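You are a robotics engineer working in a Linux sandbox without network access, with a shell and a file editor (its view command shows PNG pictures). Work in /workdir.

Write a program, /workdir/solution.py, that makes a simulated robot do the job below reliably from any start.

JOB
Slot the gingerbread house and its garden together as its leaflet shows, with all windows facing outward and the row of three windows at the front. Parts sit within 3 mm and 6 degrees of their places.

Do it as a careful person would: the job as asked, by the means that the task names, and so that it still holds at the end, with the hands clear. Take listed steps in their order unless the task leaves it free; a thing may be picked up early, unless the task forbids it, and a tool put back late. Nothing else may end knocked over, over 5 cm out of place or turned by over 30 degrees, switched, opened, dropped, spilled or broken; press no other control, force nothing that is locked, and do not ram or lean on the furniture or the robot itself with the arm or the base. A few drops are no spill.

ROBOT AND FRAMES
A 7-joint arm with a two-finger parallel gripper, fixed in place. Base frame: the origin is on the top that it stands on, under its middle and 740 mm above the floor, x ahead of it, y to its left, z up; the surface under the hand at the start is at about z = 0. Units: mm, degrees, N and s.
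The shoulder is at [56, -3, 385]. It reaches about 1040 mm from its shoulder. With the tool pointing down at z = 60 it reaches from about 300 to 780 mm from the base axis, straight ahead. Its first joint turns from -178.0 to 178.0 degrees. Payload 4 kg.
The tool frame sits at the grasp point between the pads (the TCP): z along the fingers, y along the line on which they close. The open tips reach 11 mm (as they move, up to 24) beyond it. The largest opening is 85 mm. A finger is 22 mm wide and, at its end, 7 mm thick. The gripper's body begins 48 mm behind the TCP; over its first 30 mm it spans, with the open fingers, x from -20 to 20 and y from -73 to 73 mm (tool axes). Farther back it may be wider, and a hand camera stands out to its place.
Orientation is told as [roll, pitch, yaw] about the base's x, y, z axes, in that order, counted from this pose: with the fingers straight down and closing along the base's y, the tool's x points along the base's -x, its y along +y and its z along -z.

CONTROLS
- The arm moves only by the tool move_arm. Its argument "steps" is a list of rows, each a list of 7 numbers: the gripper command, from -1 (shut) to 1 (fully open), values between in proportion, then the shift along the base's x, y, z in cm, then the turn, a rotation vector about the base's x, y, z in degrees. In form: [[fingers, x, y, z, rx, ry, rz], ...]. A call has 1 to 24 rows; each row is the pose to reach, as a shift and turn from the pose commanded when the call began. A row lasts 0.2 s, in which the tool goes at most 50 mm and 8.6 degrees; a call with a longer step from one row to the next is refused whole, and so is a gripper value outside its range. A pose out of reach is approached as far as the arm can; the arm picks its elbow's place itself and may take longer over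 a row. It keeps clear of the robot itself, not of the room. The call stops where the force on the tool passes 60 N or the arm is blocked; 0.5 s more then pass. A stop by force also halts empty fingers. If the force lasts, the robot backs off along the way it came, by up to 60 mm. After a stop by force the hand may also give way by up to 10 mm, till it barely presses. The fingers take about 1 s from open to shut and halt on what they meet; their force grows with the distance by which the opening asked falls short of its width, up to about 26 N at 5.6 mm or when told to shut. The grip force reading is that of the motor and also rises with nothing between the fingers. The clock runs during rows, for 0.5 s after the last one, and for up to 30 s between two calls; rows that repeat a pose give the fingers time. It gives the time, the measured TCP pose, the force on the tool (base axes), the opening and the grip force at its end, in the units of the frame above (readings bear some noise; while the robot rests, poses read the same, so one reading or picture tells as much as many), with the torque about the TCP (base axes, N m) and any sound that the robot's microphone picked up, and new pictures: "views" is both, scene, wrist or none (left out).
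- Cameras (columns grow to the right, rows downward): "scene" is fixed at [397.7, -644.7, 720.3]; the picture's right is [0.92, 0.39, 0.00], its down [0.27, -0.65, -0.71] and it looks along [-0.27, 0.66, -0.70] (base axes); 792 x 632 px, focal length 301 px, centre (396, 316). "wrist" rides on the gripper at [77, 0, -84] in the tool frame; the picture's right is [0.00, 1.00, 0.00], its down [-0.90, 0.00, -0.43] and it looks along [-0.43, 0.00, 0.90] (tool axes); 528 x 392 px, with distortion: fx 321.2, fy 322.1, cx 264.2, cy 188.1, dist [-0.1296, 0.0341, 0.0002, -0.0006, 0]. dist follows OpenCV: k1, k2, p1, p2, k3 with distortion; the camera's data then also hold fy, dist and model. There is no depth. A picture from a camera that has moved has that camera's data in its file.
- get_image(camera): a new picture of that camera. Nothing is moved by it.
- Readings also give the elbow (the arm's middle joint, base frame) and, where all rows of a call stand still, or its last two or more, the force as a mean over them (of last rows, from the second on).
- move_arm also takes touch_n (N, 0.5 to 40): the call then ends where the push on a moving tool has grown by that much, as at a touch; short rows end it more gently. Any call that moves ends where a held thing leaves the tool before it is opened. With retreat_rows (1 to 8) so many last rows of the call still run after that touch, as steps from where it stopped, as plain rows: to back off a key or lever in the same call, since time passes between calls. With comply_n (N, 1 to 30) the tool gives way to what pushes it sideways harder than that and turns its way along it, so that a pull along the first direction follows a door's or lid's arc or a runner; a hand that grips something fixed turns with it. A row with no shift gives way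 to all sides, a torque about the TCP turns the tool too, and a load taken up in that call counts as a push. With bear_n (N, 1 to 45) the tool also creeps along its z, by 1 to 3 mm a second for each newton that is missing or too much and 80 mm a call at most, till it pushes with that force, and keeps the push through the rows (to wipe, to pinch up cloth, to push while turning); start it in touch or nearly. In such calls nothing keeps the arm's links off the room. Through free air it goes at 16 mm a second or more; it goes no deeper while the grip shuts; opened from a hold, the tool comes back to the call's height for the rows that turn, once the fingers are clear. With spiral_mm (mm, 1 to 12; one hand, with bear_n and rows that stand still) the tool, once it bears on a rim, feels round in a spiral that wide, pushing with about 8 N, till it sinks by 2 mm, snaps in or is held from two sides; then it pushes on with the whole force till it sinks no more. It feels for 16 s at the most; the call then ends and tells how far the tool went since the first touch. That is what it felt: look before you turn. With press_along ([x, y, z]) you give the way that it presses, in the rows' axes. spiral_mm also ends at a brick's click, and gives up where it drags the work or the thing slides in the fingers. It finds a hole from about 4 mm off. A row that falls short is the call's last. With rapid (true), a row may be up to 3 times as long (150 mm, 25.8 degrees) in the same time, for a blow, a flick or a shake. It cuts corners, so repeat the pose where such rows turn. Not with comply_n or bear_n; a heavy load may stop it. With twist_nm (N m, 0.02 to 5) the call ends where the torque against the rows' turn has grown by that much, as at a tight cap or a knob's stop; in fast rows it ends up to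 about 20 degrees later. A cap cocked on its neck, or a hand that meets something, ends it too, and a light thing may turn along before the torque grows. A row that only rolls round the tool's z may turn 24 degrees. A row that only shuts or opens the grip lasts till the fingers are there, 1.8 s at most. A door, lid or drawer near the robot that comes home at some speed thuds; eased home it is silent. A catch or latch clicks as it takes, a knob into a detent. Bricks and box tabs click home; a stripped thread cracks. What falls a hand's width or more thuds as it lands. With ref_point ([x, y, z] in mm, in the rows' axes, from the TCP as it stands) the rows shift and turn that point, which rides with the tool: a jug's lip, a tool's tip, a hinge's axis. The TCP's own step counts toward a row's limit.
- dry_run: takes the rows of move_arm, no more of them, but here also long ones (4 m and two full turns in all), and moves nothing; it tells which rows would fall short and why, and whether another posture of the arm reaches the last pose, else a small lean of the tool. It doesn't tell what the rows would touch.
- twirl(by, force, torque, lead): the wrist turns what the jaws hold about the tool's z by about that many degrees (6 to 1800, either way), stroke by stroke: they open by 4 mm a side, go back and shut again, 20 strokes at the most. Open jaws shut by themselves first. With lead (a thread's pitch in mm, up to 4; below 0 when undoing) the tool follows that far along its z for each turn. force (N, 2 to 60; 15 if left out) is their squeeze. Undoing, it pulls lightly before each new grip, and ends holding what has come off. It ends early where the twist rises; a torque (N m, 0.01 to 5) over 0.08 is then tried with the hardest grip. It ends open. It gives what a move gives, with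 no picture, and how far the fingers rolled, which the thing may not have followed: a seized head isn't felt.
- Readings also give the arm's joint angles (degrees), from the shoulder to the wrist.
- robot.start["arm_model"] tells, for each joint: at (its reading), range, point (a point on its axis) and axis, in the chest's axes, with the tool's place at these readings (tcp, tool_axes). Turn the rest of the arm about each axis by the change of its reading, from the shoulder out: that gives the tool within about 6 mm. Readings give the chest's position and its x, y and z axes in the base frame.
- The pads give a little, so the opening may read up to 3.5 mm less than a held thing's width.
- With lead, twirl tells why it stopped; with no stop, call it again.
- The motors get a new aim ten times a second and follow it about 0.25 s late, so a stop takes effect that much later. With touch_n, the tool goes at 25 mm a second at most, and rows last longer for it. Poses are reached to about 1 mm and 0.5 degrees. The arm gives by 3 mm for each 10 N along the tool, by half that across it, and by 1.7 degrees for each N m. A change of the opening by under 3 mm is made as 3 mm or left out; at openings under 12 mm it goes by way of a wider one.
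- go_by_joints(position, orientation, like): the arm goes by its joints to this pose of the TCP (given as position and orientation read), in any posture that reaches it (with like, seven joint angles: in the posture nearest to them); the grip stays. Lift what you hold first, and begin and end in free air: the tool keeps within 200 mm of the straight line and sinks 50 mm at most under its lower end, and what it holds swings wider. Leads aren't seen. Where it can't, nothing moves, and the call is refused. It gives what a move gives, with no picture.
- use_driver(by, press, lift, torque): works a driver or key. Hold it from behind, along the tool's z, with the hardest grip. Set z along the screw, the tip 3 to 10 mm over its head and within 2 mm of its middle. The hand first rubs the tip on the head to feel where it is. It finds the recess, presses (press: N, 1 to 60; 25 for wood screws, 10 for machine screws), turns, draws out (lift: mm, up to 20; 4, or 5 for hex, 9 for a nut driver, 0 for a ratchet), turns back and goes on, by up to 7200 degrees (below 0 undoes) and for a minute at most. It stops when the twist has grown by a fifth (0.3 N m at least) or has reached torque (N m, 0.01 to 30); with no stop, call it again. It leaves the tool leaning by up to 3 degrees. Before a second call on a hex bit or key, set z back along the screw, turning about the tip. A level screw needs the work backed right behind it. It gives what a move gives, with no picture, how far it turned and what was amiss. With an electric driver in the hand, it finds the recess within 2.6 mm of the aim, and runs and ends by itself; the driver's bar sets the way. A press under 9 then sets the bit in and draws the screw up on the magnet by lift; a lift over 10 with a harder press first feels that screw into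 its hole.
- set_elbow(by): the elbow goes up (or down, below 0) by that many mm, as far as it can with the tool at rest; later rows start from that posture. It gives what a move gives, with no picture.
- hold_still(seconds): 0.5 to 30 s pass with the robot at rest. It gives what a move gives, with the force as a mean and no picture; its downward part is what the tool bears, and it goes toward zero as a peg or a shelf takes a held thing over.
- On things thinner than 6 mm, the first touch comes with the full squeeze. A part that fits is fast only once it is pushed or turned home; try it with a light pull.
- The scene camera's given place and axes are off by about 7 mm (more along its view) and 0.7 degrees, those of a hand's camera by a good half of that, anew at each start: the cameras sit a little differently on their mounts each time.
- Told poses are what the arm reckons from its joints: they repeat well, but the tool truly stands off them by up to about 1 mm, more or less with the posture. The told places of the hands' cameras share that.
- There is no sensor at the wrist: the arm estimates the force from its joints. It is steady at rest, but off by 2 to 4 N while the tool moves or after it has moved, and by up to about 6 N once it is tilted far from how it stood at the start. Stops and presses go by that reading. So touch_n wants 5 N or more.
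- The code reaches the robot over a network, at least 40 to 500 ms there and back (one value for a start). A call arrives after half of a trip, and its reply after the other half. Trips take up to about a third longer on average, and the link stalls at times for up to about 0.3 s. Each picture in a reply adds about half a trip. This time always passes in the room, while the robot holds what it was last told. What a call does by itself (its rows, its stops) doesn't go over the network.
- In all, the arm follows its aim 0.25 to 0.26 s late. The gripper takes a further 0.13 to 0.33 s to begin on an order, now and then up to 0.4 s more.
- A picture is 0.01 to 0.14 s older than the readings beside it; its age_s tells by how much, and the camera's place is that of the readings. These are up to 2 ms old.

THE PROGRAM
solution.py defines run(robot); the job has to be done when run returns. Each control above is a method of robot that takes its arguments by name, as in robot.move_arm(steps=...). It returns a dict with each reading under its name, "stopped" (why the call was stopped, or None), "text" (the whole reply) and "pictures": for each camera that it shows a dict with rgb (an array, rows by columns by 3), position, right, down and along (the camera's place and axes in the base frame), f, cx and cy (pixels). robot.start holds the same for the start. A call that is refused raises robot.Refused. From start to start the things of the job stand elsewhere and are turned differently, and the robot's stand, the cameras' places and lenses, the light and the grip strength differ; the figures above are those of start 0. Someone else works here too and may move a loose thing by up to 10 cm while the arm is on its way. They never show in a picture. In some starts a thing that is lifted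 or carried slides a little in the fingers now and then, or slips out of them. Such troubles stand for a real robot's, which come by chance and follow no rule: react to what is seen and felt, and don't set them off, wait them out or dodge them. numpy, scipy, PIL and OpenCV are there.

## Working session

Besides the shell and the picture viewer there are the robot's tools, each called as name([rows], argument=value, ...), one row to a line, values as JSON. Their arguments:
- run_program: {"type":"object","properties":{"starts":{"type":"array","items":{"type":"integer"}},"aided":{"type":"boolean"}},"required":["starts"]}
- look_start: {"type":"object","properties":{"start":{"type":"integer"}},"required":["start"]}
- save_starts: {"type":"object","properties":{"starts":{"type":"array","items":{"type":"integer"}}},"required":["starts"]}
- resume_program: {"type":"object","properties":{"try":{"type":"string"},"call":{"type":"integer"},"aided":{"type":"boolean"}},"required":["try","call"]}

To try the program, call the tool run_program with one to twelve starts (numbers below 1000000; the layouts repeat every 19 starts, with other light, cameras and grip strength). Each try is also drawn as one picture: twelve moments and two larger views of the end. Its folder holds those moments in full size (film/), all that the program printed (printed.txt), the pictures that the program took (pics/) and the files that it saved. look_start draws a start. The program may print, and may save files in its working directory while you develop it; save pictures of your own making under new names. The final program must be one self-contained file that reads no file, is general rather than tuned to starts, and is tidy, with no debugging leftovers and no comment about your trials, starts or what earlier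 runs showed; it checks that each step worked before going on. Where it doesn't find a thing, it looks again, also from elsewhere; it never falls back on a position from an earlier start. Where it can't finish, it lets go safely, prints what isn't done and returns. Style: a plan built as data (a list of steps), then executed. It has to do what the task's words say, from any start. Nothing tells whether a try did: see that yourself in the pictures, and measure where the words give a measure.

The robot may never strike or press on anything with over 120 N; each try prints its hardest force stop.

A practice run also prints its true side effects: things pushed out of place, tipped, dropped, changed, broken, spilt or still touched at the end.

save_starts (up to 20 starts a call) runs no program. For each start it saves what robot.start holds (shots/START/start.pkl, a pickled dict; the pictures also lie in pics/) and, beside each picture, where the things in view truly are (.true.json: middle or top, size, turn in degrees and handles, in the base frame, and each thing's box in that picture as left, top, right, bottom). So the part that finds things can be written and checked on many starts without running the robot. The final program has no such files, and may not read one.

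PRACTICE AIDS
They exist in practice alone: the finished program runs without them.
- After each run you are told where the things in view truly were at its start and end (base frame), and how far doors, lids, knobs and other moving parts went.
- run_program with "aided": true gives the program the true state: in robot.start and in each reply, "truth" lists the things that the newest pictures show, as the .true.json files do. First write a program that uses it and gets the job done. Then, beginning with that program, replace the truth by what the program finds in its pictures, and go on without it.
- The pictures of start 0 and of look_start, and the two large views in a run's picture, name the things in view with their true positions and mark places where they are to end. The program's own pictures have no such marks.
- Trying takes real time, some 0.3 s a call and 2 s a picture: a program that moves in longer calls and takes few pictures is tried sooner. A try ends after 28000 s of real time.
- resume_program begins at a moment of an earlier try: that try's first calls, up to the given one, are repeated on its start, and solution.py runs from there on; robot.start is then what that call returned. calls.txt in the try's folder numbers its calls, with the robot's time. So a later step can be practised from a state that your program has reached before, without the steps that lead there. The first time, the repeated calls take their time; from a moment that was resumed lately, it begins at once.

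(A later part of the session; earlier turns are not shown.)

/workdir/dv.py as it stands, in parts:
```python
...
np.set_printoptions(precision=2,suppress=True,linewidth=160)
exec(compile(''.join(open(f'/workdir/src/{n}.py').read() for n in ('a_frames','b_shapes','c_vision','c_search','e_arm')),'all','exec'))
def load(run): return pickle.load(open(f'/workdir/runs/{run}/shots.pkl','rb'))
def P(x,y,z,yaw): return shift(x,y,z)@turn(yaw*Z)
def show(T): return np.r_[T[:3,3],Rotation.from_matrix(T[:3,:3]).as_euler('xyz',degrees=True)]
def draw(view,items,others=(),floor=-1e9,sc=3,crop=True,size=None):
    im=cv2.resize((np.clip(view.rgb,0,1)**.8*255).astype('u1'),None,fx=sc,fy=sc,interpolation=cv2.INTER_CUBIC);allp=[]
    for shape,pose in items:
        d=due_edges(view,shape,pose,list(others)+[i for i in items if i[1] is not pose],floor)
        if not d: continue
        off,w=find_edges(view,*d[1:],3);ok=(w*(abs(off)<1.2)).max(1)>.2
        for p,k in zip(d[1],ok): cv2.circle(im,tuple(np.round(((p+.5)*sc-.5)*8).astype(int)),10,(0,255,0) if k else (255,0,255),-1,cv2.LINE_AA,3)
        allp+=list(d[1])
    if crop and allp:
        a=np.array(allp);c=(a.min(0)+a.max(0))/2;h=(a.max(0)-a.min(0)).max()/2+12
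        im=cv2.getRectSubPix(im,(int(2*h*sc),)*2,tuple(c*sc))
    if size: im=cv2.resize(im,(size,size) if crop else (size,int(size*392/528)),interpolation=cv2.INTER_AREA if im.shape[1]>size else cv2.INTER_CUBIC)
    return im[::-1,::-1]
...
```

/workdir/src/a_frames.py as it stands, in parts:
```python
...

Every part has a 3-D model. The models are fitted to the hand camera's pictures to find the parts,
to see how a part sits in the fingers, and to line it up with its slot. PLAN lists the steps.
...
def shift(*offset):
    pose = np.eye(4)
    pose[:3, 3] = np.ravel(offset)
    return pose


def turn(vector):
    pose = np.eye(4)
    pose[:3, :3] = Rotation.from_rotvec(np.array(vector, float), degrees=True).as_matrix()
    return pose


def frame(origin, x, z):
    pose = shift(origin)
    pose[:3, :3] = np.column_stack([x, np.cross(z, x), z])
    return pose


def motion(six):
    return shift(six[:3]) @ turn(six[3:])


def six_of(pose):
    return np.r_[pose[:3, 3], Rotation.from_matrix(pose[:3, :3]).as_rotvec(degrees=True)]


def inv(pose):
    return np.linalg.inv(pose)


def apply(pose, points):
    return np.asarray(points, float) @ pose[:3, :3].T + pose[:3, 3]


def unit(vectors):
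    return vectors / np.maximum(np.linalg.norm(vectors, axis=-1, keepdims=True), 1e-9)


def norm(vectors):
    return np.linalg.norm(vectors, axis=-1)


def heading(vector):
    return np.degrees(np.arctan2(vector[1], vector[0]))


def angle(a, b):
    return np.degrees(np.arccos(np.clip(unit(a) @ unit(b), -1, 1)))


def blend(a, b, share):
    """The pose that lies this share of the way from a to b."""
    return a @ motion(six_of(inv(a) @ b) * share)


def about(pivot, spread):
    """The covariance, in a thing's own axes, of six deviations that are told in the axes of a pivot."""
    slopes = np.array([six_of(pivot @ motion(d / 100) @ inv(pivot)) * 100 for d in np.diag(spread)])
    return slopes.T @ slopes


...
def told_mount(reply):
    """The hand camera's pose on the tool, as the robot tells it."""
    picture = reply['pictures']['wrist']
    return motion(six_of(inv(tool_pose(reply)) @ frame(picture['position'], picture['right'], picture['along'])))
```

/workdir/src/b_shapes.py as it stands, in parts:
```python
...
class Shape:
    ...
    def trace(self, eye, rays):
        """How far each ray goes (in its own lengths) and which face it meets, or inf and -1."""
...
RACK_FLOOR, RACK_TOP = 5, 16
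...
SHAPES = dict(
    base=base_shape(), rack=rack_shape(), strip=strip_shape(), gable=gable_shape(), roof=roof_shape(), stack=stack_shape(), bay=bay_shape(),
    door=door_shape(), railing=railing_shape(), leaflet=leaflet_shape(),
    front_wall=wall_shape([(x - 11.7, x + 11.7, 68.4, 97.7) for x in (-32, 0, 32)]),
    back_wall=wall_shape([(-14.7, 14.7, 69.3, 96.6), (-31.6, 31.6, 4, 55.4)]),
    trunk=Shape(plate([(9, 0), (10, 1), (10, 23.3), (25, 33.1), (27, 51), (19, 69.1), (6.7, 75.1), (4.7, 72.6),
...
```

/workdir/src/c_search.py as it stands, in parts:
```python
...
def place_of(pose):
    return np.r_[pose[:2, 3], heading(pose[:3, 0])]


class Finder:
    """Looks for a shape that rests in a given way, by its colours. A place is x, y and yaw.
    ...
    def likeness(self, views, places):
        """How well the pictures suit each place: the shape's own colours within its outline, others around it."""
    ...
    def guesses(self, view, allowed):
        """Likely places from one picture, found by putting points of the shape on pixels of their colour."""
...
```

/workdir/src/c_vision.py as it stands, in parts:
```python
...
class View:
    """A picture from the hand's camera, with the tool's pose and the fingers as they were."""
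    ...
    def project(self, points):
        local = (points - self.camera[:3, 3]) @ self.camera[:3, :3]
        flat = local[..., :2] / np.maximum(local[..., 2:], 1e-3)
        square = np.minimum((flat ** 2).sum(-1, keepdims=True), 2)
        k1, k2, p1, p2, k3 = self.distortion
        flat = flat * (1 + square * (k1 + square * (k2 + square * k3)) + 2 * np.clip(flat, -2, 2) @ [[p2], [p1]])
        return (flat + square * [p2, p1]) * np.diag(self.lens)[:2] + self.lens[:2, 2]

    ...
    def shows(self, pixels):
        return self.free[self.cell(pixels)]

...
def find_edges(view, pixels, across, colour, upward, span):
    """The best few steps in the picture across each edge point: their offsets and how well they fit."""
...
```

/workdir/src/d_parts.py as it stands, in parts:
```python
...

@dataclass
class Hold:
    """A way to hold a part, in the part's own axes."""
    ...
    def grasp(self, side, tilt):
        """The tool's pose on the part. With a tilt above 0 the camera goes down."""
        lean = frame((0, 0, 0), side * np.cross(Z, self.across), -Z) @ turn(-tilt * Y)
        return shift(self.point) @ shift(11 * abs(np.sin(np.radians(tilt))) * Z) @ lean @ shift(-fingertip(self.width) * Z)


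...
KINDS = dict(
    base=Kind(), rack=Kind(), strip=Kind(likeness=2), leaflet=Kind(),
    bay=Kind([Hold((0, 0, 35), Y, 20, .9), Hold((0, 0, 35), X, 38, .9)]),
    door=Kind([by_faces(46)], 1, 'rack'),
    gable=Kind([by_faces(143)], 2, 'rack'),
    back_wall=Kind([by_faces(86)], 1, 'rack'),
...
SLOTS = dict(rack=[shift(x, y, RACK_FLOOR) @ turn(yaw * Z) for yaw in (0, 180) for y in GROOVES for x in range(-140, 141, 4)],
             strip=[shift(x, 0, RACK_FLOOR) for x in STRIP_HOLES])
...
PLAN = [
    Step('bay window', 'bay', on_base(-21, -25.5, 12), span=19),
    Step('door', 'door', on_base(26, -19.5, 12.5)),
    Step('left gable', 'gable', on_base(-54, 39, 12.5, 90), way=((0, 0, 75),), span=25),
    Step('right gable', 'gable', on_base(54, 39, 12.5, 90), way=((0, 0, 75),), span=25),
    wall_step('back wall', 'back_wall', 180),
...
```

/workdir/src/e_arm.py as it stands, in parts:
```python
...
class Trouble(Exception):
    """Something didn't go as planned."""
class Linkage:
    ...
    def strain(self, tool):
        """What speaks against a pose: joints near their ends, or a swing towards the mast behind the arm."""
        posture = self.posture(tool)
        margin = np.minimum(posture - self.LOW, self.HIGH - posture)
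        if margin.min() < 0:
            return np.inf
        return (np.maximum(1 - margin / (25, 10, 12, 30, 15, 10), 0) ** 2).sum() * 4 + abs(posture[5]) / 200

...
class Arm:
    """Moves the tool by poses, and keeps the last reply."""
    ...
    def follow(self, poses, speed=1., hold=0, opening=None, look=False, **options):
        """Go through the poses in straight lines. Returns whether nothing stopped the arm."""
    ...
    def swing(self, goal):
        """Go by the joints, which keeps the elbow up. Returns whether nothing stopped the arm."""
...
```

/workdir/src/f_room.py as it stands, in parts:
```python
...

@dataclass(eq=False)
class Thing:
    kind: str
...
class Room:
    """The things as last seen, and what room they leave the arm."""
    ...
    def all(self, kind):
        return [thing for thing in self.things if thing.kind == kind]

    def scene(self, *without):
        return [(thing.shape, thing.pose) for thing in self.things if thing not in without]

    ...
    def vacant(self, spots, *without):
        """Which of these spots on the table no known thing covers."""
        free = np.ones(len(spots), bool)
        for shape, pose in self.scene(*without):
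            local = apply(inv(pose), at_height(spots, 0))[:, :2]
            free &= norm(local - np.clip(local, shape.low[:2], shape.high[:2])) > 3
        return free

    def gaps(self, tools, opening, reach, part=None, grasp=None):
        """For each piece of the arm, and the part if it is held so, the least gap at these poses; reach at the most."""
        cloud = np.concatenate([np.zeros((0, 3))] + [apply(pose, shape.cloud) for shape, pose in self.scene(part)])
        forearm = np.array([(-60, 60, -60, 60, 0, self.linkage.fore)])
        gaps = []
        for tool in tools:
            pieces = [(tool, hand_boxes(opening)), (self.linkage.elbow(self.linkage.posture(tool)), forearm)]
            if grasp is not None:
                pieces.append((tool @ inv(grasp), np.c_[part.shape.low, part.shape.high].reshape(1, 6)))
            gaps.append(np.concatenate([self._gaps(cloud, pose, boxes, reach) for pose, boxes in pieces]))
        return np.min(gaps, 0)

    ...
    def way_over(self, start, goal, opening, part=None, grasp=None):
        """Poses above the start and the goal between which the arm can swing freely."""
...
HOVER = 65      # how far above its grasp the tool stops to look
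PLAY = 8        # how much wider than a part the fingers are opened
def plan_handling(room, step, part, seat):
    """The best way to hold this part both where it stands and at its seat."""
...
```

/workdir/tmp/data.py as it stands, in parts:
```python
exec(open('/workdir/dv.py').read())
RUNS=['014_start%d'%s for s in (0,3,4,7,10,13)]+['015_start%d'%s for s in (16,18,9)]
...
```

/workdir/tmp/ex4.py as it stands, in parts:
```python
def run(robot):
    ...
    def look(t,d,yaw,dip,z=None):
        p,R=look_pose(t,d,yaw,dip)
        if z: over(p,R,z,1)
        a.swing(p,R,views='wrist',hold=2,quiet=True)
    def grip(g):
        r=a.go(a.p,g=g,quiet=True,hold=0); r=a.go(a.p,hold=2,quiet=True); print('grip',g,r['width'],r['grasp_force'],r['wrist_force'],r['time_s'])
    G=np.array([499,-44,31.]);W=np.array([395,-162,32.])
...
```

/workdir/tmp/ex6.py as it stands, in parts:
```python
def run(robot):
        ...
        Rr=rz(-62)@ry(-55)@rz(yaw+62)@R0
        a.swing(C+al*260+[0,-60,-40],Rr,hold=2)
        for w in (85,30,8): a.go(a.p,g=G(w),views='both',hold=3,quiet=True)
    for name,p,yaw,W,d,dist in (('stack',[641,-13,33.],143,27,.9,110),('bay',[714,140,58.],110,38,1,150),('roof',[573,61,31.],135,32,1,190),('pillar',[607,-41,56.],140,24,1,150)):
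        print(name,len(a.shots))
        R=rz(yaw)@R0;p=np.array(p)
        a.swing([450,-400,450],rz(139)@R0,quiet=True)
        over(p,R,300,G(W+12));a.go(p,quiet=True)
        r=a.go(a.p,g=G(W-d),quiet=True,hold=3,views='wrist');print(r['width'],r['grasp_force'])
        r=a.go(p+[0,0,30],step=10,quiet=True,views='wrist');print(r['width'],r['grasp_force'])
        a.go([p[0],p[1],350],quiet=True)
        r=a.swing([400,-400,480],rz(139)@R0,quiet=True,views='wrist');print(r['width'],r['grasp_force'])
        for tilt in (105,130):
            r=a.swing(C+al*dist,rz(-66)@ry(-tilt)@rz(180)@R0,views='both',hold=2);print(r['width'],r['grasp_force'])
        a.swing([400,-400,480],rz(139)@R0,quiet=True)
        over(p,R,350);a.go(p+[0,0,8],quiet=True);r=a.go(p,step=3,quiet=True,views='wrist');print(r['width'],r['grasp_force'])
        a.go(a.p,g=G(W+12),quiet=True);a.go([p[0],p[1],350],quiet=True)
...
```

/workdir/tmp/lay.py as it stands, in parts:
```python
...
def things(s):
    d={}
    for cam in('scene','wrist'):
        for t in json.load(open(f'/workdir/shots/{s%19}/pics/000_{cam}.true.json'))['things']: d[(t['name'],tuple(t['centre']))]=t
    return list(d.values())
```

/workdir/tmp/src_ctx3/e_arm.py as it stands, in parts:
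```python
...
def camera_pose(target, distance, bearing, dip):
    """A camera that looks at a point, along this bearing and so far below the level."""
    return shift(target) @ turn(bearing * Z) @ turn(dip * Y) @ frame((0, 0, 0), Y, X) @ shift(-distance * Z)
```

```bash
cd /workdir; cat > src/g_scout.py <<'E'
# ---------------------------------------------------------------- looking round

def camera_pose(target, distance, bearing, dip):
    """A camera that looks at a point, along this bearing and so far below the level."""
    return shift(target) @ turn(bearing * Z) @ turn(dip * Y) @ frame((0, 0, 0), Y, X) @ shift(-distance * Z)


def rest_of(kind):
    return shift(RACK_FLOOR * Z) if KINDS[kind].holder else np.eye(4)


def upright(kind, pose):
    """The nearest pose in which a thing of this kind stands as it should."""
    x, y, yaw = place_of(pose)
    return shift(x, y, 0) @ turn(yaw * Z) @ rest_of(kind)


@cache
def finder_for(kind):
    return Finder(SHAPES[kind], rest_of(kind), RACK_TOP * bool(KINDS[kind].holder), not KINDS[kind].holder)


def slots_in(holder_kind, pose):
    return np.array([place_of(pose @ slot) for slot in SLOTS[holder_kind]])


class Scout:
    """Carries the hand's camera about, and keeps the room up to date."""

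    def __init__(self, robot):
        self.arm = Arm(robot)
        self.room = Room(self.arm.linkage)
        self.mount = told_mount(robot.start)
        self.base = self.held = self.grasp = None

    def move(self, poses, **options):
        self.insist(lambda: self.arm.follow(poses, **options))

    def insist(self, action):
        if not (action() or action()):
            raise Trouble(f"the arm didn't get there ({self.arm.reply['stopped']})")

    def travel(self, goal, **options):
        first, last = self.room.way_over(self.arm.aim, goal, self.arm.opening, self.held, self.grasp)
        self.move([first], speed=.7)
        self.insist(lambda: self.arm.swing(last))
        self.move([goal], speed=.7, hold=1, look=True, **options)

    def view(self):
        if 'wrist' not in self.arm.reply.get('pictures', ()):
            self.arm.follow([], hold=1, look=True)
        return View(self.arm.reply, self.mount)

    def look_at(self, target, distance, bearing=None, dip=75):
        """Take a picture of a point, from as near to the given direction as the arm and the room allow."""
        linkage, options = self.arm.linkage, []
        first = heading(self.arm.aim[:3, 0]) + 180 if bearing is None else bearing
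        for aside, steeper, farther in product(range(-160, 181, 20), (0, -12, 12, -24, 24), (0, 50, 100)):
            camera = camera_pose(target, distance + farther, first + aside, dip + steeper)
            cost = (aside / (120 if bearing is None else 25)) ** 2 + (steeper / 12) ** 2 + (farther / 40) ** 2
            options.append((cost + linkage.strain(camera @ inv(self.mount)), camera))
        for cost, camera in sorted(options, key=lambda option: option[0]):
            tool = camera @ inv(self.mount)
            sight = np.linspace(camera[:3, 3], target, 12)[:-3]
            if (cost < np.inf and tool[2, 3] > 150 and not self.room.blocks(sight)
                    and self.room.gaps([tool], self.arm.opening, 30, self.held, self.grasp).min() >= 30):
                self.travel(tool)
                return self.view()
        raise Trouble('there is no place to look from')

    def look_down(self, azimuth, radius):
        return self.look_at(apply(turn(min(azimuth, 95) * Z), radius * X), 490, min(azimuth, 95) + 180, 90)

    def survey(self):
        """Find the base, learn how the camera sits on the hand, and find everything else."""
        self.move([shift(max(0, Room.TALLEST + 80 - self.arm.aim[2, 3]) * Z) @ self.arm.aim], opening=0, hold=2)
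        self.find_base()
        views = self.look_round()
        self.calibrate(views)
        for _ in range(2):
            found = self.search('leaflet', views)
            if found and found[0].quality > .25:
                self.room.things.append(Thing('leaflet', found[0].pose))
        self.room.floor = 0
        wanted = ['rack', 'strip'] + [step.kind for step in PLAN]
        for kind in sorted(wanted, key=lambda kind: -SHAPES[kind].radius - 1000 * (kind in SLOTS)):
            pose = self.identify(kind, views)
            if pose is None:
                views += self.look_round(18)
                pose = self.identify(kind, views)
            if pose is None:
                raise Trouble(f"a {kind.replace('_', ' ')} is nowhere to be seen")
            self.room.things.append(Thing(kind, pose, self.holder_of(kind)))

    def find_base(self):
        first = heading(self.arm.aim[:3, 3])
        for radius, aside in product((430, 650), (40, 0, -40, 80, -80, 120, -120)):
            found = self.search('base', [self.look_down(first + aside, radius)])
            if found and found[0].quality > .5 and found[0].count > 250:
                self.base = Thing('base', found[0].pose)
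                self.room.things.append(self.base)
                return
        raise Trouble('the base is nowhere to be seen')

    def look_round(self, aside=0):
        """Pictures of the table around the base: from above, and at a slant from all sides."""
        azimuth, front = heading(self.base.pose[:3, 3]) + aside, heading(self.base.pose[:3, 1]) + aside
        views = [self.look_down(azimuth + turned, 420) for turned in (70, 35, 0, -40, -80)]
        views += [self.look_down(azimuth + turned, 690) for turned in (-50, -24, 2, 28, 54)]
        views += [self.look_at(apply(self.base.pose, (x, 90, 90)), 480, front + turned, 52) for x, turned in
                  ((220, 0), (-330, 0), (-380, 45))]
        return views + [self.look_at(self.base.middle, 490, azimuth + turned, dip) for turned, dip in
                        ((-100, 56), (-60, 90), (20, 60), (60, 90), (100, 56))]

    def calibrate(self, views):
        """Correct the camera's place on the hand, so that all pictures show the base in one place on the table."""
        for spans in ((20, 10, 4), (4, 2)):
            fits = [fit([view], self.base.shape, self.base.pose, (9, 9, 9, 2, 2, 2), spans=spans) for view in views]
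            sightings = [(view.tool, inv(view.camera) @ found.pose,
                          inv(np.linalg.cholesky(found.spread + np.diag((.3, .3, .3, .1, .1, .06)) ** 2)))
                         for view, found in zip(views, fits) if found.quality > .5 and found.count > 200]

            def misses(change):
                base, mount = self.base.pose @ motion(change[6:]), self.mount @ motion(change[:6])
                return np.concatenate([weight @ six_of(inv(base) @ tool @ mount @ seen) for tool, seen, weight in sightings]
                                      + [change[:6] / (6, 6, 6, 1, 1, 1), base[2, [0, 1, 3]] / (.003, .003, .7)])

            change = least_squares(misses, np.zeros(12), loss='soft_l1', f_scale=2).x
            self.mount, self.base.pose = self.mount @ motion(change[:6]), upright('base', self.base.pose @ motion(change[6:]))
            for view in views:
                view.camera = view.tool @ self.mount

    def holder_of(self, kind):
        return next(iter(self.room.all(KINDS[kind].holder)), None)

    def settle(self, kind, pose, views, *without):
        """Fit a thing that stands about there to the pictures that show it best."""
        shape, points = SHAPES[kind], apply(pose, SHAPES[kind].spot[:40])
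        views = sorted(views, key=lambda view: -view.shows(view.project(points)).mean() / norm(view.camera[:3, 3] - points[0]))
        return fit(views[:4], shape, upright(kind, pose), (5, 5, 1, .3, .3, 8), self.room.scene(*without),
                   (6, 3) if shape.radius < 150 else (12, 6, 3))

    def search(self, kind, views, *without):
        """Fits for a thing of this kind that isn't known yet, the likeliest first."""
        finder, holder = finder_for(kind), self.holder_of(kind)
        if holder:
            places = slots_in(holder.kind, holder.pose)
            poses = finder.best(views, places[self.room.vacant(places[:, :2], holder, self.base, *without)], 6, .2)
        else:
            def allowed(spots):
                return self.room.vacant(spots, *without) & (norm(spots) < 1050)
            poses = finder.best(views, np.concatenate([finder.guesses(view, allowed) for view in views]), 4)
        if kind == 'rack':
            poses = [pose @ turn(yaw * Z) for pose in poses[:2] for yaw in (0, 90, 180, 270)]
        fits = [self.settle(kind, pose, views, *without) for pose in poses]
        contents = [name for name in KINDS if KINDS[name].holder == kind]

        def promise(found):
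            filled = [finder_for(name).likeness(views, slots_in(kind, found.pose)).max() for name in contents]
            return (found.quality + .1) * finder.likeness(views, place_of(found.pose)[None])[0] * np.mean(filled or 1) ** 3

        return sorted(fits, key=promise, reverse=True)

    def identify(self, kind, views, *without):
        """The pose of a thing of this kind, or None. What isn't plain from the pictures gets a closer look."""
        for found in self.search(kind, views, *without):
            if found.quality > .55 or (found.quality > .25 and SHAPES[kind].radius > 50):
                return found.pose
            if found.quality > .1:
                view = self.look_at(apply(found.pose, SHAPES[kind].middle), 280 + SHAPES[kind].radius)
                found = self.settle(kind, found.pose, [view], *without)
                if found.quality > .45:
                    return found.pose
        return None

    def track(self, thing, view):
        """Bring a thing's pose up to date from a picture. Returns whether it is where it was."""
        found = self.settle(thing.kind, thing.pose, [view], thing)
        if found.quality > .35:
            self.room.move(thing, found.pose)
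        return found.quality > .35

    def find_again(self, thing):
        """Look for a thing that isn't where it was: first nearby, then all over the table."""
        views, first = [], heading(self.arm.aim[:3, 0]) + 180
        for attempt in range(4):
            views += [self.look_at(thing.middle, 360, first + 100 * attempt, 70)] if attempt < 3 else self.look_round()
            if thing.holder and not self.track(thing.holder, views[-1]):
                self.find_again(thing.holder)
            pose = self.identify(thing.kind, views, thing)
            if pose is not None:
                self.room.move(thing, pose)
                return
        raise Trouble(f"a {thing.kind.replace('_', ' ')} is nowhere to be seen")


E
cat > src/h_builder.py <<'E'
# ---------------------------------------------------------------- building

STEPS = {step.name: step for step in PLAN}
FIRM = (.6, .5, .6, .4, .7, .4)     # how far a part may be from where it was gripped, in the tool's axes
SLID = (5, .6, 6, .6, 8, .6)
PECKS = ((0, 0), (0, .5), (0, -.5), (.8, 0), (-.8, 0))


class Builder(Scout):
    """Carries out the steps of the plan."""

    def __init__(self, robot):
        super().__init__(robot)
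        self.placed = {}
        self.gripped = None

    def assemble(self, step):
        for attempt in range(4):
            try:
                hold = self.pick(step)
                self.insert(step)
                self.release(step, hold)
                return
            except Trouble as trouble:
                print(f'{step.name}: {trouble}')
                if self.held:
                    raise
        raise Trouble(f"the {step.name} wouldn't go in")

    def choose(self, step):
        """Of parts that are alike, take the one that leaves the best handling for all of them."""
        steps = [other for other in PLAN if other.kind == step.kind and other.name not in self.placed]
        parts = [part for part in self.room.all(step.kind) if part not in self.placed.values()]
        choices = [[plan_handling(self.room, other, part, self.seat(other)) for other, part in zip(steps, order)]
                   for order in permutations(parts)]
        best = min(choices, key=lambda choice: choice[0].cost + sum(min(later.cost, 1000) for later in choice[1:]))[0]
        if best.part is None:
            raise Trouble('the hand has no room to take it and put it in')
        return best

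    def pick(self, step):
        handling = self.choose(step)
        part, hold = handling.part, handling.hold
        self.arm.opening = 0
        self.check_around(self.look_at(part.middle, 300 + part.shape.radius / 2), part)
        handling = plan_handling(self.room, step, part, self.seat(step))
        part.pose, hold, grasp = part.pose @ handling.turned, handling.hold, handling.grasp
        self.arm.opening = hold.width + PLAY
        self.travel(shift(HOVER * Z) @ part.pose @ grasp)
        for attempt in range(4):
            view = self.view()
            if not self.track(part, view):
                self.move([shift(HOVER * Z) @ part.pose @ grasp])
                raise Trouble("it isn't where it was")
            off = six_of(inv(view.tool) @ part.pose @ grasp)
            if attempt == 3 or (abs(off) < (1, .6, 1, 1.5, 2, 1.5)).all():
                break
            aim = part.pose @ grasp @ inv(view.tool) @ self.arm.aim
            self.move([shift(8 * Z) @ aim, aim], speed=.3, hold=1, look=True)
        self.squeeze(hold)
        self.held, self.gripped = part, grasp @ inv(motion(off * (1, 0, 1, 0, 1, 0)))
        self.grasp, part.holder = self.gripped, None
        self.move([shift(25 * Z) @ self.arm.aim], speed=.15, hold=1, look=True)
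        self.see_held(self.view())
        return hold

    def check_around(self, view, part):
        """Find again whatever loose thing should show in this picture, and doesn't."""
        for thing in list(self.room.things):
            loose = KINDS[thing.kind].holds and thing not in self.placed.values()
            if loose and (thing is part or self.in_plain_view(thing, view)) and not self.track(thing, view):
                self.find_again(thing)

    def in_plain_view(self, thing, view):
        points = apply(thing.pose, thing.shape.spot[:40])
        nearest = view.trace(unit(points - view.camera[:3, 3]), [(thing.shape, thing.pose)] + self.room.scene(thing))[1]
        return not thing.holder and (view.shows(view.project(points)) & (nearest == 0)).mean() > .9

    def squeeze(self, hold):
        """Close the fingers till they hold the part lightly."""
        for harder in (0, 0, .1, .1, .2, .3, .4, .6, .9, 1.3, 1.8, 2.4):
            self.arm.follow([], hold=5, opening=hold.width - hold.bite - harder)
            if self.arm.reply['grasp_force'] > 1:
                return
            self.arm.follow([], hold=3, opening=hold.width + PLAY)
        self.move([shift(HOVER * Z) @ self.arm.aim])
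        raise Trouble('the fingers closed on nothing')

    def see_held(self, view):
        """Note how the part sits in the fingers. Returns how far it has slid in them."""
        part, others = self.held, self.room.scene(self.held)
        pinch, due = self.gripped @ shift(14 * Z), view.tool @ inv(self.gripped)
        found = fit([view], part.shape, due, about(pinch, FIRM), others, (5, 2))
        slid = max((fit([view], part.shape, due @ shift(rise * Z), about(pinch, SLID), others, (14, 6, 2), due)
                    for rise in (0, 6, -6)), key=lambda other: other.quality)
        if slid.quality > found.quality + .04:
            found = slid
            self.gripped = inv(found.pose) @ view.tool
        if found.quality < .3:
            raise Trouble("it isn't in the fingers")
        part.pose, self.grasp = found.pose, inv(found.pose) @ view.tool
        return norm((found.pose - due)[:3, 3])

    def seat(self, step):
        """Where a part belongs, given how the parts that carry it stand."""
        seat = self.base.pose @ step.seat
        due, real = [], []
        for name in set(step.hosts) & set(self.placed):
            host = inv(step.seat) @ STEPS[name].seat
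            contact = inv(host)[:3, 3] * (1, 0, 1)
            due.append(apply(host, contact))
            real.append(apply(inv(seat) @ self.placed[name].pose, contact))
        if not due:
            return seat
        yaw = (heading(real[-1] - real[0]) - heading(due[-1] - due[0]) + 180) % 360 - 180
        return seat @ shift(np.mean(real, 0) - np.mean(due, 0)) @ turn(yaw * Z)

    def see_seat(self, step, view):
        found = fit([view], self.base.shape, upright('base', self.base.pose), (1.5, 1.5, .8, .15, .15, .4),
                    self.room.scene(self.base), (8, 3, 2))
        if found.quality < .3 and found.count > 60:
            raise Trouble("the base isn't where it was")
        self.room.move(self.base, found.pose)
        for name in step.hosts:
            host = self.placed[name]
            found = fit([view], host.shape, host.pose, (.5, .5, .4, .25, .2, .8), self.room.scene(host), (4, 2),
                        self.seat(STEPS[name]))
            host.pose = found.pose if found.quality > .3 else host.pose
        return self.seat(step)

    def measure(self, step):
        """From a new picture: the seat, and the aim that would put the held part there."""
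        view = self.view()
        self.see_held(view)
        seat = self.see_seat(step, view)
        return seat, seat @ inv(self.held.pose) @ self.arm.aim

    def insert(self, step):
        self.travel(self.seat(step) @ shift(step.way[0]) @ self.grasp)
        for offset in step.way[1:] + ((0, 0, step.gate),):
            seat, home = self.measure(step)
            self.move([seat @ shift(offset) @ inv(seat) @ home], speed=.25, hold=1, look=True)
        for peck in PECKS:
            self.line_up(step, shift(*peck, step.gate))
            axis = self.seat(step)[:3, 2]
            self.move([shift((step.entered - step.gate) * axis) @ self.arm.aim], speed=.08, hold=1, look=True, touch_n=8)
            seat, home = self.measure(step)
            height = (inv(seat) @ self.held.pose)[2, 3]
            if height < (step.gate - 2.5 + step.entered) / 2:
                self.move([shift((.3 - height) * axis) @ self.arm.aim], speed=.08, hold=1, look=True)
                return
            self.move([shift((step.gate - height) * axis) @ self.arm.aim], speed=.15, hold=1, look=True)
        raise Trouble("it won't enter its seat")

    def line_up(self, step, offset):
        """Correct the part's place at the gate. Each time it comes down anew, so that the joints lag as they will later."""
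        for gain in (1, .8, .6, .6, .5, .5, 0):
            seat, home = self.measure(step)
            x, y, z, pitch, roll, yaw = abs(six_of(inv(seat @ offset) @ self.held.pose))
            if not gain or max(.7 * x, y + step.span * np.radians(yaw), .25 * z, .3 * pitch, .3 * roll) < .36 - .1 * gain:
                return
            aim = blend(self.arm.aim, seat @ offset @ inv(seat) @ home, gain)
            self.move([shift(8 * seat[:3, 2]) @ aim, aim], speed=.12, hold=1, look=True)

    def release(self, step, hold):
        part, seat = self.held, self.seat(step)
        self.see_held(self.view())
        home = self.arm.aim
        self.arm.follow([], hold=4, opening=hold.width + PLAY)
        self.held = self.grasp = None
        self.move([seat @ shift(offset) @ inv(seat) @ home for offset in step.way[::-1][:1]], speed=.2, hold=1, look=True)
        view = self.view()
        self.move([seat @ shift(offset) @ inv(seat) @ home for offset in step.way[::-1]], speed=.5)
        seat = self.see_seat(step, view)
        found = fit([view], part.shape, part.pose, (1.5, 1.5, 2, 1.5, 1.5, 2), self.room.scene(part), (8, 3), seat)
        part.pose, part.holder = found.pose, self.base
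        off = six_of(inv(seat) @ part.pose)
        if found.quality < .3 or norm(off[:3]) > 2.8 or norm(off[3:]) > 5:
            raise Trouble("it doesn't sit in its place")
        self.placed[step.name] = part


def run(robot):
    builder = Builder(robot)
    try:
        builder.survey()
        for step in PLAN:
            builder.assemble(step)
    except Trouble as trouble:
        print('Not done:', ', '.join(step.name for step in PLAN if step.name not in builder.placed), f'({trouble})')
E
python - <<'E'
f='/workdir/src/f_room.py'
s=open(f).read()
s=s.replace('''    def gaps(self, tools''','''    def blocks(self, points):
        """Whether a known thing lies across the line through these points."""
        return any(shape.trace(apply(inv(pose), points[0]), (points[-1:] - points[0]) @ pose[:3, :3])[0][0] < 1
                   for shape, pose in self.scene())

    def gaps(self, tools''')
open(f,'w').write(s)
E
cat > tmp/dev_tail.py <<'E'


# ---- development wrapper
import pickle as _p, time as _t, sys as _s, traceback as _tb
np.set_printoptions(precision=2,suppress=True,linewidth=200)
_FITS=[];_NAME={id(s):k for k,s in SHAPES.items()};_B=[None]
class Rec:
    def __init__(s,r): s.r=r;s.start=r.start;s.Refused=r.Refused;s.shots=[];s.log=[]
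    def __getattr__(s,n):
        def f(**k):
            try: o=getattr(s.r,n)(**k)
            except s.r.Refused as e: _log('  refused',n,str(e)[:80]);raise
            if 'wrist' in (o.get('pictures') or {}): o['shot']=len(s.shots);s.shots.append(o)
            if o.get('stopped'): _log('  STOP',n,o['stopped'][:90],o['wrist_force'],o['width'],o['grasp_force'])
            s.log.append((n,k,{a:b for a,b in o.items() if a not in('pictures','truth')}))
            return o
        return f
_LOG=open('dev.txt','w',buffering=1)
def _log(*a):
    r=_B[0].arm.robot if _B[0] else None
    print(f"[{len(r.log)}|{len(r.shots)-1}|{_B[0].arm.reply['time_s']:.0f}]" if r else '',*a,file=_LOG)
_vi=View.__init__
def _vinit(s,reply,mount): _vi(s,reply,mount);s.shot=reply.get('shot',-1)
View.__init__=_vinit
_fit=fit
def fit(views,shape,start,spread,others=(),spans=(8,3),prior=None):
    f=_fit(views,shape,start,spread,others,spans,prior)
    fr=_s._getframe(1)
    while fr.f_code.co_name.startswith('<'): fr=fr.f_back
    _FITS.append(dict(by=fr.f_code.co_name,shots=[v.shot for v in views],kind=_NAME[id(shape)],start=start,spread=spread,others=[(_NAME[id(a)],b) for a,b in others],spans=spans,prior=prior,pose=f.pose,q=f.quality,e=f.edges,c=f.colours,n=f.count,cov=f.spread))
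    return f
def _wrap(cls,name,after):
    old=getattr(cls,name)
    def new(s,*a,**k):
        n=len(_FITS);t=_t.process_time()
        try: o=old(s,*a,**k)
        except Trouble as e: _log(' !',name,e,[(f['kind'],round(f['q'],2)) for f in _FITS[n:][-5:]]);raise
        after(s,a,o,_FITS[n:],_t.process_time()-t);return o
    setattr(cls,name,new)
_q=lambda F:' '.join(f"{f['kind'][:5]}{f['q']:.2f}/{f['n']}" for f in F)
_wrap(Scout,'calibrate',lambda s,a,o,F,t:_log('calib',six_of(inv(told_mount(s.arm.robot.start))@s.mount),place_of(s.base.pose),sum(f['q']>.5 and f['n']>200 for f in F[len(F)//2:])))
_wrap(Scout,'search',lambda s,a,o,F,t:_log('search',a[0],' '.join(f'{f.quality:.2f}{place_of(f.pose).round().astype(int).tolist()}'.replace(' ','') for f in o[:3]),f'{t:.1f}s'))
_wrap(Scout,'track',lambda s,a,o,F,t:_log('  track',_q(F),six_of(inv(F[0]['start'])@F[0]['pose'])))
_wrap(Builder,'see_held',lambda s,a,o,F,t:_log('  held',_q(F),six_of(inv(s.gripped)@s.grasp),'F',s.arm.reply['grasp_force'],s.arm.reply['width']))
_wrap(Builder,'squeeze',lambda s,a,o,F,t:_log('  squeeze',a[0].width-s.arm.opening,s.arm.reply['grasp_force'],s.arm.reply['width']))
_wrap(Builder,'see_seat',lambda s,a,o,F,t:_log('  seat',_q(F),'off',six_of(inv(o)@s.held.pose) if s.held else '','hosts',six_of(inv(s.base.pose@a[0].seat)@o)[[0,1,2,5]],'W',s.arm.reply['wrist_force']))
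_wrap(Builder,'release',lambda s,a,o,F,t:_log('PLACED',a[0].name,_q(F[-1:]),six_of(inv(s.base.pose@a[0].seat)@s.placed[a[0].name].pose)))
_wrap(Builder,'choose',lambda s,a,o,F,t:_log('choose',a[0].name,f'{o.cost:.1f}','tilt',round(angle(o.grasp[:3,2],-Z)*np.sign(-o.grasp[2,0])),o.hold.width,place_of(o.part.pose),f'{t:.1f}s'))
_init=Builder.__init__
def _binit(s,r): _init(s,r);_B[0]=s
Builder.__init__=_binit
_run=run
def run(robot):
    r=Rec(robot);t=_t.time()
    try: _run(r)
    except Exception: _tb.print_exc(file=_s.stdout)
    b=_B[0];print('placed',len(b.placed),'calls',len(r.log),'pics',len(r.shots),'sim',b.arm.reply['time_s'],'real',round(_t.time()-t),'cpu',round(_t.process_time()))
    _p.dump(r.shots,open('shots.pkl','wb'));_p.dump(r.log,open('log.pkl','wb'))
    _p.dump(dict(mount=b.mount,fits=_FITS,things=[(t.kind,t.pose) for t in b.room.things],placed={k:t.pose for k,t in b.placed.items()}),open('fits.pkl','wb'))
E
cat > build.sh <<'E'
#!/bin/bash
# build.sh [dev [extra]]
cd /workdir
cat src/a_frames.py src/b_shapes.py src/c_vision.py src/c_search.py src/d_parts.py src/e_arm.py src/f_room.py src/g_scout.py src/h_builder.py > tmp/all.py
cp tmp/all.py solution.py
if [ -n "$1" ]; then cat tmp/dev_tail.py >> solution.py; fi
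if [ -n "$2" ]; then echo "$2" >> solution.py; fi
python -m pyflakes tmp/all.py 2>/dev/null; python -c "compile(open('solution.py').read(),'s','exec')"
E
chmod +x build.sh
python - <<'E'
f='/workdir/dv.py'
s=open(f).read()
s=s.replace("exec(compile(''.join(open(f'/workdir/src/{n}.py').read() for n in ('a_frames','b_shapes','c_vision','c_search','e_arm')),'all','exec'))",
"import glob\nopen('/workdir/tmp/all_dv.py','w').write(''.join(open(f'/workdir/src/{n}.py').read() for n in 'a_frames b_shapes c_vision c_search d_parts e_arm f_room g_scout h_builder'.split()))\nexec(compile(open('/workdir/tmp/all_dv.py').read(),'/workdir/tmp/all_dv.py','exec'))")
s=s.replace("def draw(view,items,others=(),floor=-1e9,","def draw(view,items,others=(),").replace("np.clip(view.rgb,0,1)","(view.rgb/255)").replace("is not pose],floor)","is not pose])").replace("find_edges(view,*d[1:],3)","find_edges(view,*d[1:5],3)")
open(f,'w').write(s)
E
./build.sh dev "PLAN_=PLAN[:]; Builder.assemble=lambda s,step:None"
cat > tmp/sim.py <<'E'
# offline: run the search part on recorded survey pictures
exec(open('/workdir/tmp/data.py').read())
class Fake:
    def __init__(s,st): s.start=st
C=pickle.load(open('tmp/cal.pkl','rb'))
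r=RUNS[int(sys.argv[1])];S=load(r);st=pickle.load(open(f"shots/{int(r.split('start')[1])%19}/start.pkl",'rb'))
b=Builder(Fake(st));V=[View(s,b.mount) for s in S];t=time.time()
for v in V[:3]:
    f=b.search('base',[v]);print([(round(x.quality,2),x.count) for x in f])
    if f and f[0].quality>.5: b.base=Thing('base',f[0].pose)
b.room.things.append(b.base);b.calibrate(V);print(six_of(inv(C[r][0])@b.mount),time.time()-t)
b.room.floor=0
for kind in ['leaflet']*2+sorted(['rack','strip']+[s.kind for s in PLAN],key=lambda kind: -SHAPES[kind].radius - 1000 * (kind in SLOTS)):
    t=time.time();f=b.search(kind,V);print(kind,[(round(x.quality,2),place_of(x.pose).round().tolist()) for x in f[:3]],round(time.time()-t,1))
    b.room.things.append(Thing(kind,f[0].pose,b.holder_of(kind)))
for step in PLAN:
    t=time.time();h=b.choose(step);print(step.name,round(h.cost,1),round(angle(h.grasp[:3,2],-Z)*np.sign(-h.grasp[2,0])),h.hold.width,round(time.time()-t,1))
    h.part.pose=b.seat(step);b.placed[step.name]=h.part
E
python tmp/sim.py 0
```

```text
[(0.72, 539), (0.68, 564), (0.48, 607), (0.12, 251)]
[(0.04, 412), (0.03, 600), (0.06, 374), (0.05, 408)]
[(0.31, 173), (0.18, 206), (0.04, 540), (0.04, 593)]
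[-0.7  -0.46 -0.04 -0.05  0.15  0.02] 1.822486162185669
leaflet [(0.57, [363.0, 159.0, 31.0]), (0.49, [270.0, 103.0, 31.0]), (0.33, [-229.0, -440.0, 45.0])] 0.4
leaflet [(0.78, [-267.0, -475.0, 45.0]), (0.35, [216.0, 84.0, 27.0]), (0.32, [-188.0, -162.0, 114.0])] 0.4
rack [(0.34, [128.0, -387.0, 27.0]), (0.35, [131.0, -386.0, -153.0]), (0.2, [123.0, -387.0, 118.0])] 2.9
strip [(0.83, [637.0, 237.0, 130.0]), (0.8, [637.0, 237.0, -50.0]), (0.4, [652.0, 219.0, -50.0])] 0.6
gable [(0.67, [151.0, -229.0, -152.0]), (0.67, [151.0, -229.0, 27.0]), (0.5, [13.0, -301.0, -153.0])] 0.3
gable [(0.49, [13.0, -301.0, -153.0]), (0.48, [13.0, -300.0, 27.0]), (0.29, [89.0, -368.0, -152.0])] 0.3
back_wall [(0.74, [197.0, -312.0, 27.0]), (0.41, [57.0, -387.0, 27.0]), (0.37, [56.0, -387.0, -153.0])] 0.4
front_wall [(0.53, [120.0, -353.0, -152.0]), (0.56, [56.0, -388.0, 27.0]), (0.35, [56.0, -387.0, -153.0])] 0.3
roof [(0.79, [553.0, -6.0, -54.0]), (0.76, [488.0, 134.0, 45.0]), (0.34, [494.0, 128.0, -132.0])] 1.1
roof [(0.76, [488.0, 134.0, 45.0]), (0.31, [492.0, 129.0, -141.0]), (0.24, [510.0, 156.0, 45.0])] 1.0
lamp [(0.75, [606.0, 276.0, 125.0]), (0.04, [638.0, 237.0, 133.0]), (0.02, [669.0, 199.0, 137.0])] 0.3
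trunk [(0.57, [117.0, -452.0, -154.0]), (0.55, [117.0, -452.0, 26.0]), (0.26, [109.0, -461.0, 32.0])] 0.5
crown [(0.84, [215.0, -402.0, 27.0]), (0.82, [216.0, -402.0, 27.0]), (0.82, [216.0, -402.0, 27.0])] 0.5
door [(0.65, [290.0, -449.0, 25.0]), (0.6, [290.0, -449.0, -154.0]), (0.07, [302.0, -440.0, 42.0])] 0.5
bay [(0.63, [822.0, 19.0, -15.0]), (0.18, [-140.0, -1005.0, -74.0]), (0.07, [122.0, 324.0, 65.0])] 0.7
railing [(0.64, [113.0, -541.0, 27.0]), (0.61, [202.0, -495.0, 28.0]), (0.58, [202.0, -495.0, -152.0])] 0.3
railing [(0.6, [202.0, -495.0, 28.0]), (0.58, [202.0, -495.0, -152.0]), (0.27, [27.0, -399.0, 28.0])] 0.3
pillar_box [(0.65, [681.0, 137.0, -51.0]), (0.32, [-35.0, -730.0, -65.0]), (0.24, [-28.0, -759.0, -137.0])] 0.5
stack [(0.47, [751.0, 128.0, 138.0]), (0.43, [754.0, 58.0, 34.0]), (0.31, [753.0, 59.0, 113.0])] 0.5
stack [(0.45, [753.0, 58.0, -146.0]), (0.45, [753.0, 58.0, 33.0]), (0.44, [753.0, 58.0, 34.0])] 0.5
pot [(0.41, [609.0, 102.0, -52.0]), (0.31, [63.0, -781.0, -11.0]), (0.27, [-33.0, -875.0, -16.0])] 0.5
pot [(0.3, [62.0, -780.0, 24.0]), (0.27, [-35.0, -876.0, 7.0]), (0.24, [12.0, -832.0, -23.0])] 0.5Traceback (most recent call last):
  File "/workdir/tmp/sim.py", line 17, in <module>
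    t=time.time();h=b.choose(step);print(step.name,round(h.cost,1),round(angle(h.grasp[:3,2],-Z)*np.sign(-h.grasp[2,0])),h.hold.width,round(time.time()-t,1))
                    ~~~~~~~~^^^^^^
  File "/workdir/tmp/all_dv.py", line 1233, in choose
    choices = [[plan_handling(self.room, other, part, self.seat(other)) for other, part in zip(steps, order)]
                ~~~~~~~~~~~~~^^^^^^^^^^^^^^^^^^^^^^^^^^^^^^^^^^^^^^^^^^
  File "/workdir/tmp/all_dv.py", line 995, in plan_handling
    awkward = (tilt / (22 if tilt > 0 else 16)) ** 2 + kind.holds.index(hold)
                                                       ~~~~~~~~~~~~~~~~^^^^^^
  File "<string>", line 14, in __eq__
ValueError: The truth value of an array with more than one element is ambiguous. Use a.any() or a.all()
```

```bash
cd /workdir; sed -i 's/^@dataclass\nclass Hold/X/' src/d_parts.py; python - <<'E'
f='/workdir/src/d_parts.py'
s=open(f).read()
s=s.replace("@dataclass\nclass Hold","@dataclass(eq=False)\nclass Hold")
open(f,'w').write(s)
E
python tmp/sim.py 0 | tail -19; ./build.sh dev "Builder.assemble=lambda s,step:None"
```

```text
pot [(0.3, [62.0, -780.0, 24.0]), (0.27, [-35.0, -876.0, 7.0]), (0.24, [12.0, -832.0, -23.0])] 0.4
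bay window 1.6 -10 20 0.0
door 1.3 20 8 0.0
left gable 1.9 20 8 0.1
right gable 0.4 0 8 0.0
back wall 3.0 10 8 0.0
front wall 1.7 10 8 0.0
back roof 0.8 0 32 0.1
front roof 2.7 30 32 0.0
left stack 0.7 0 27 0.2
right stack 0.9 0 27 0.1
left pot 2.6 -10 12 1.3
right pot 1.6 0 12 0.4
trunk 3.1 30 8 0.1
crown 8.9 0 8 0.3
left railing 9.0 20 8 0.6
right railing 7.8 20 8 0.1
pillar box 3.6 40 24 0.3
lamp post 3.2 30 22 0.4
```

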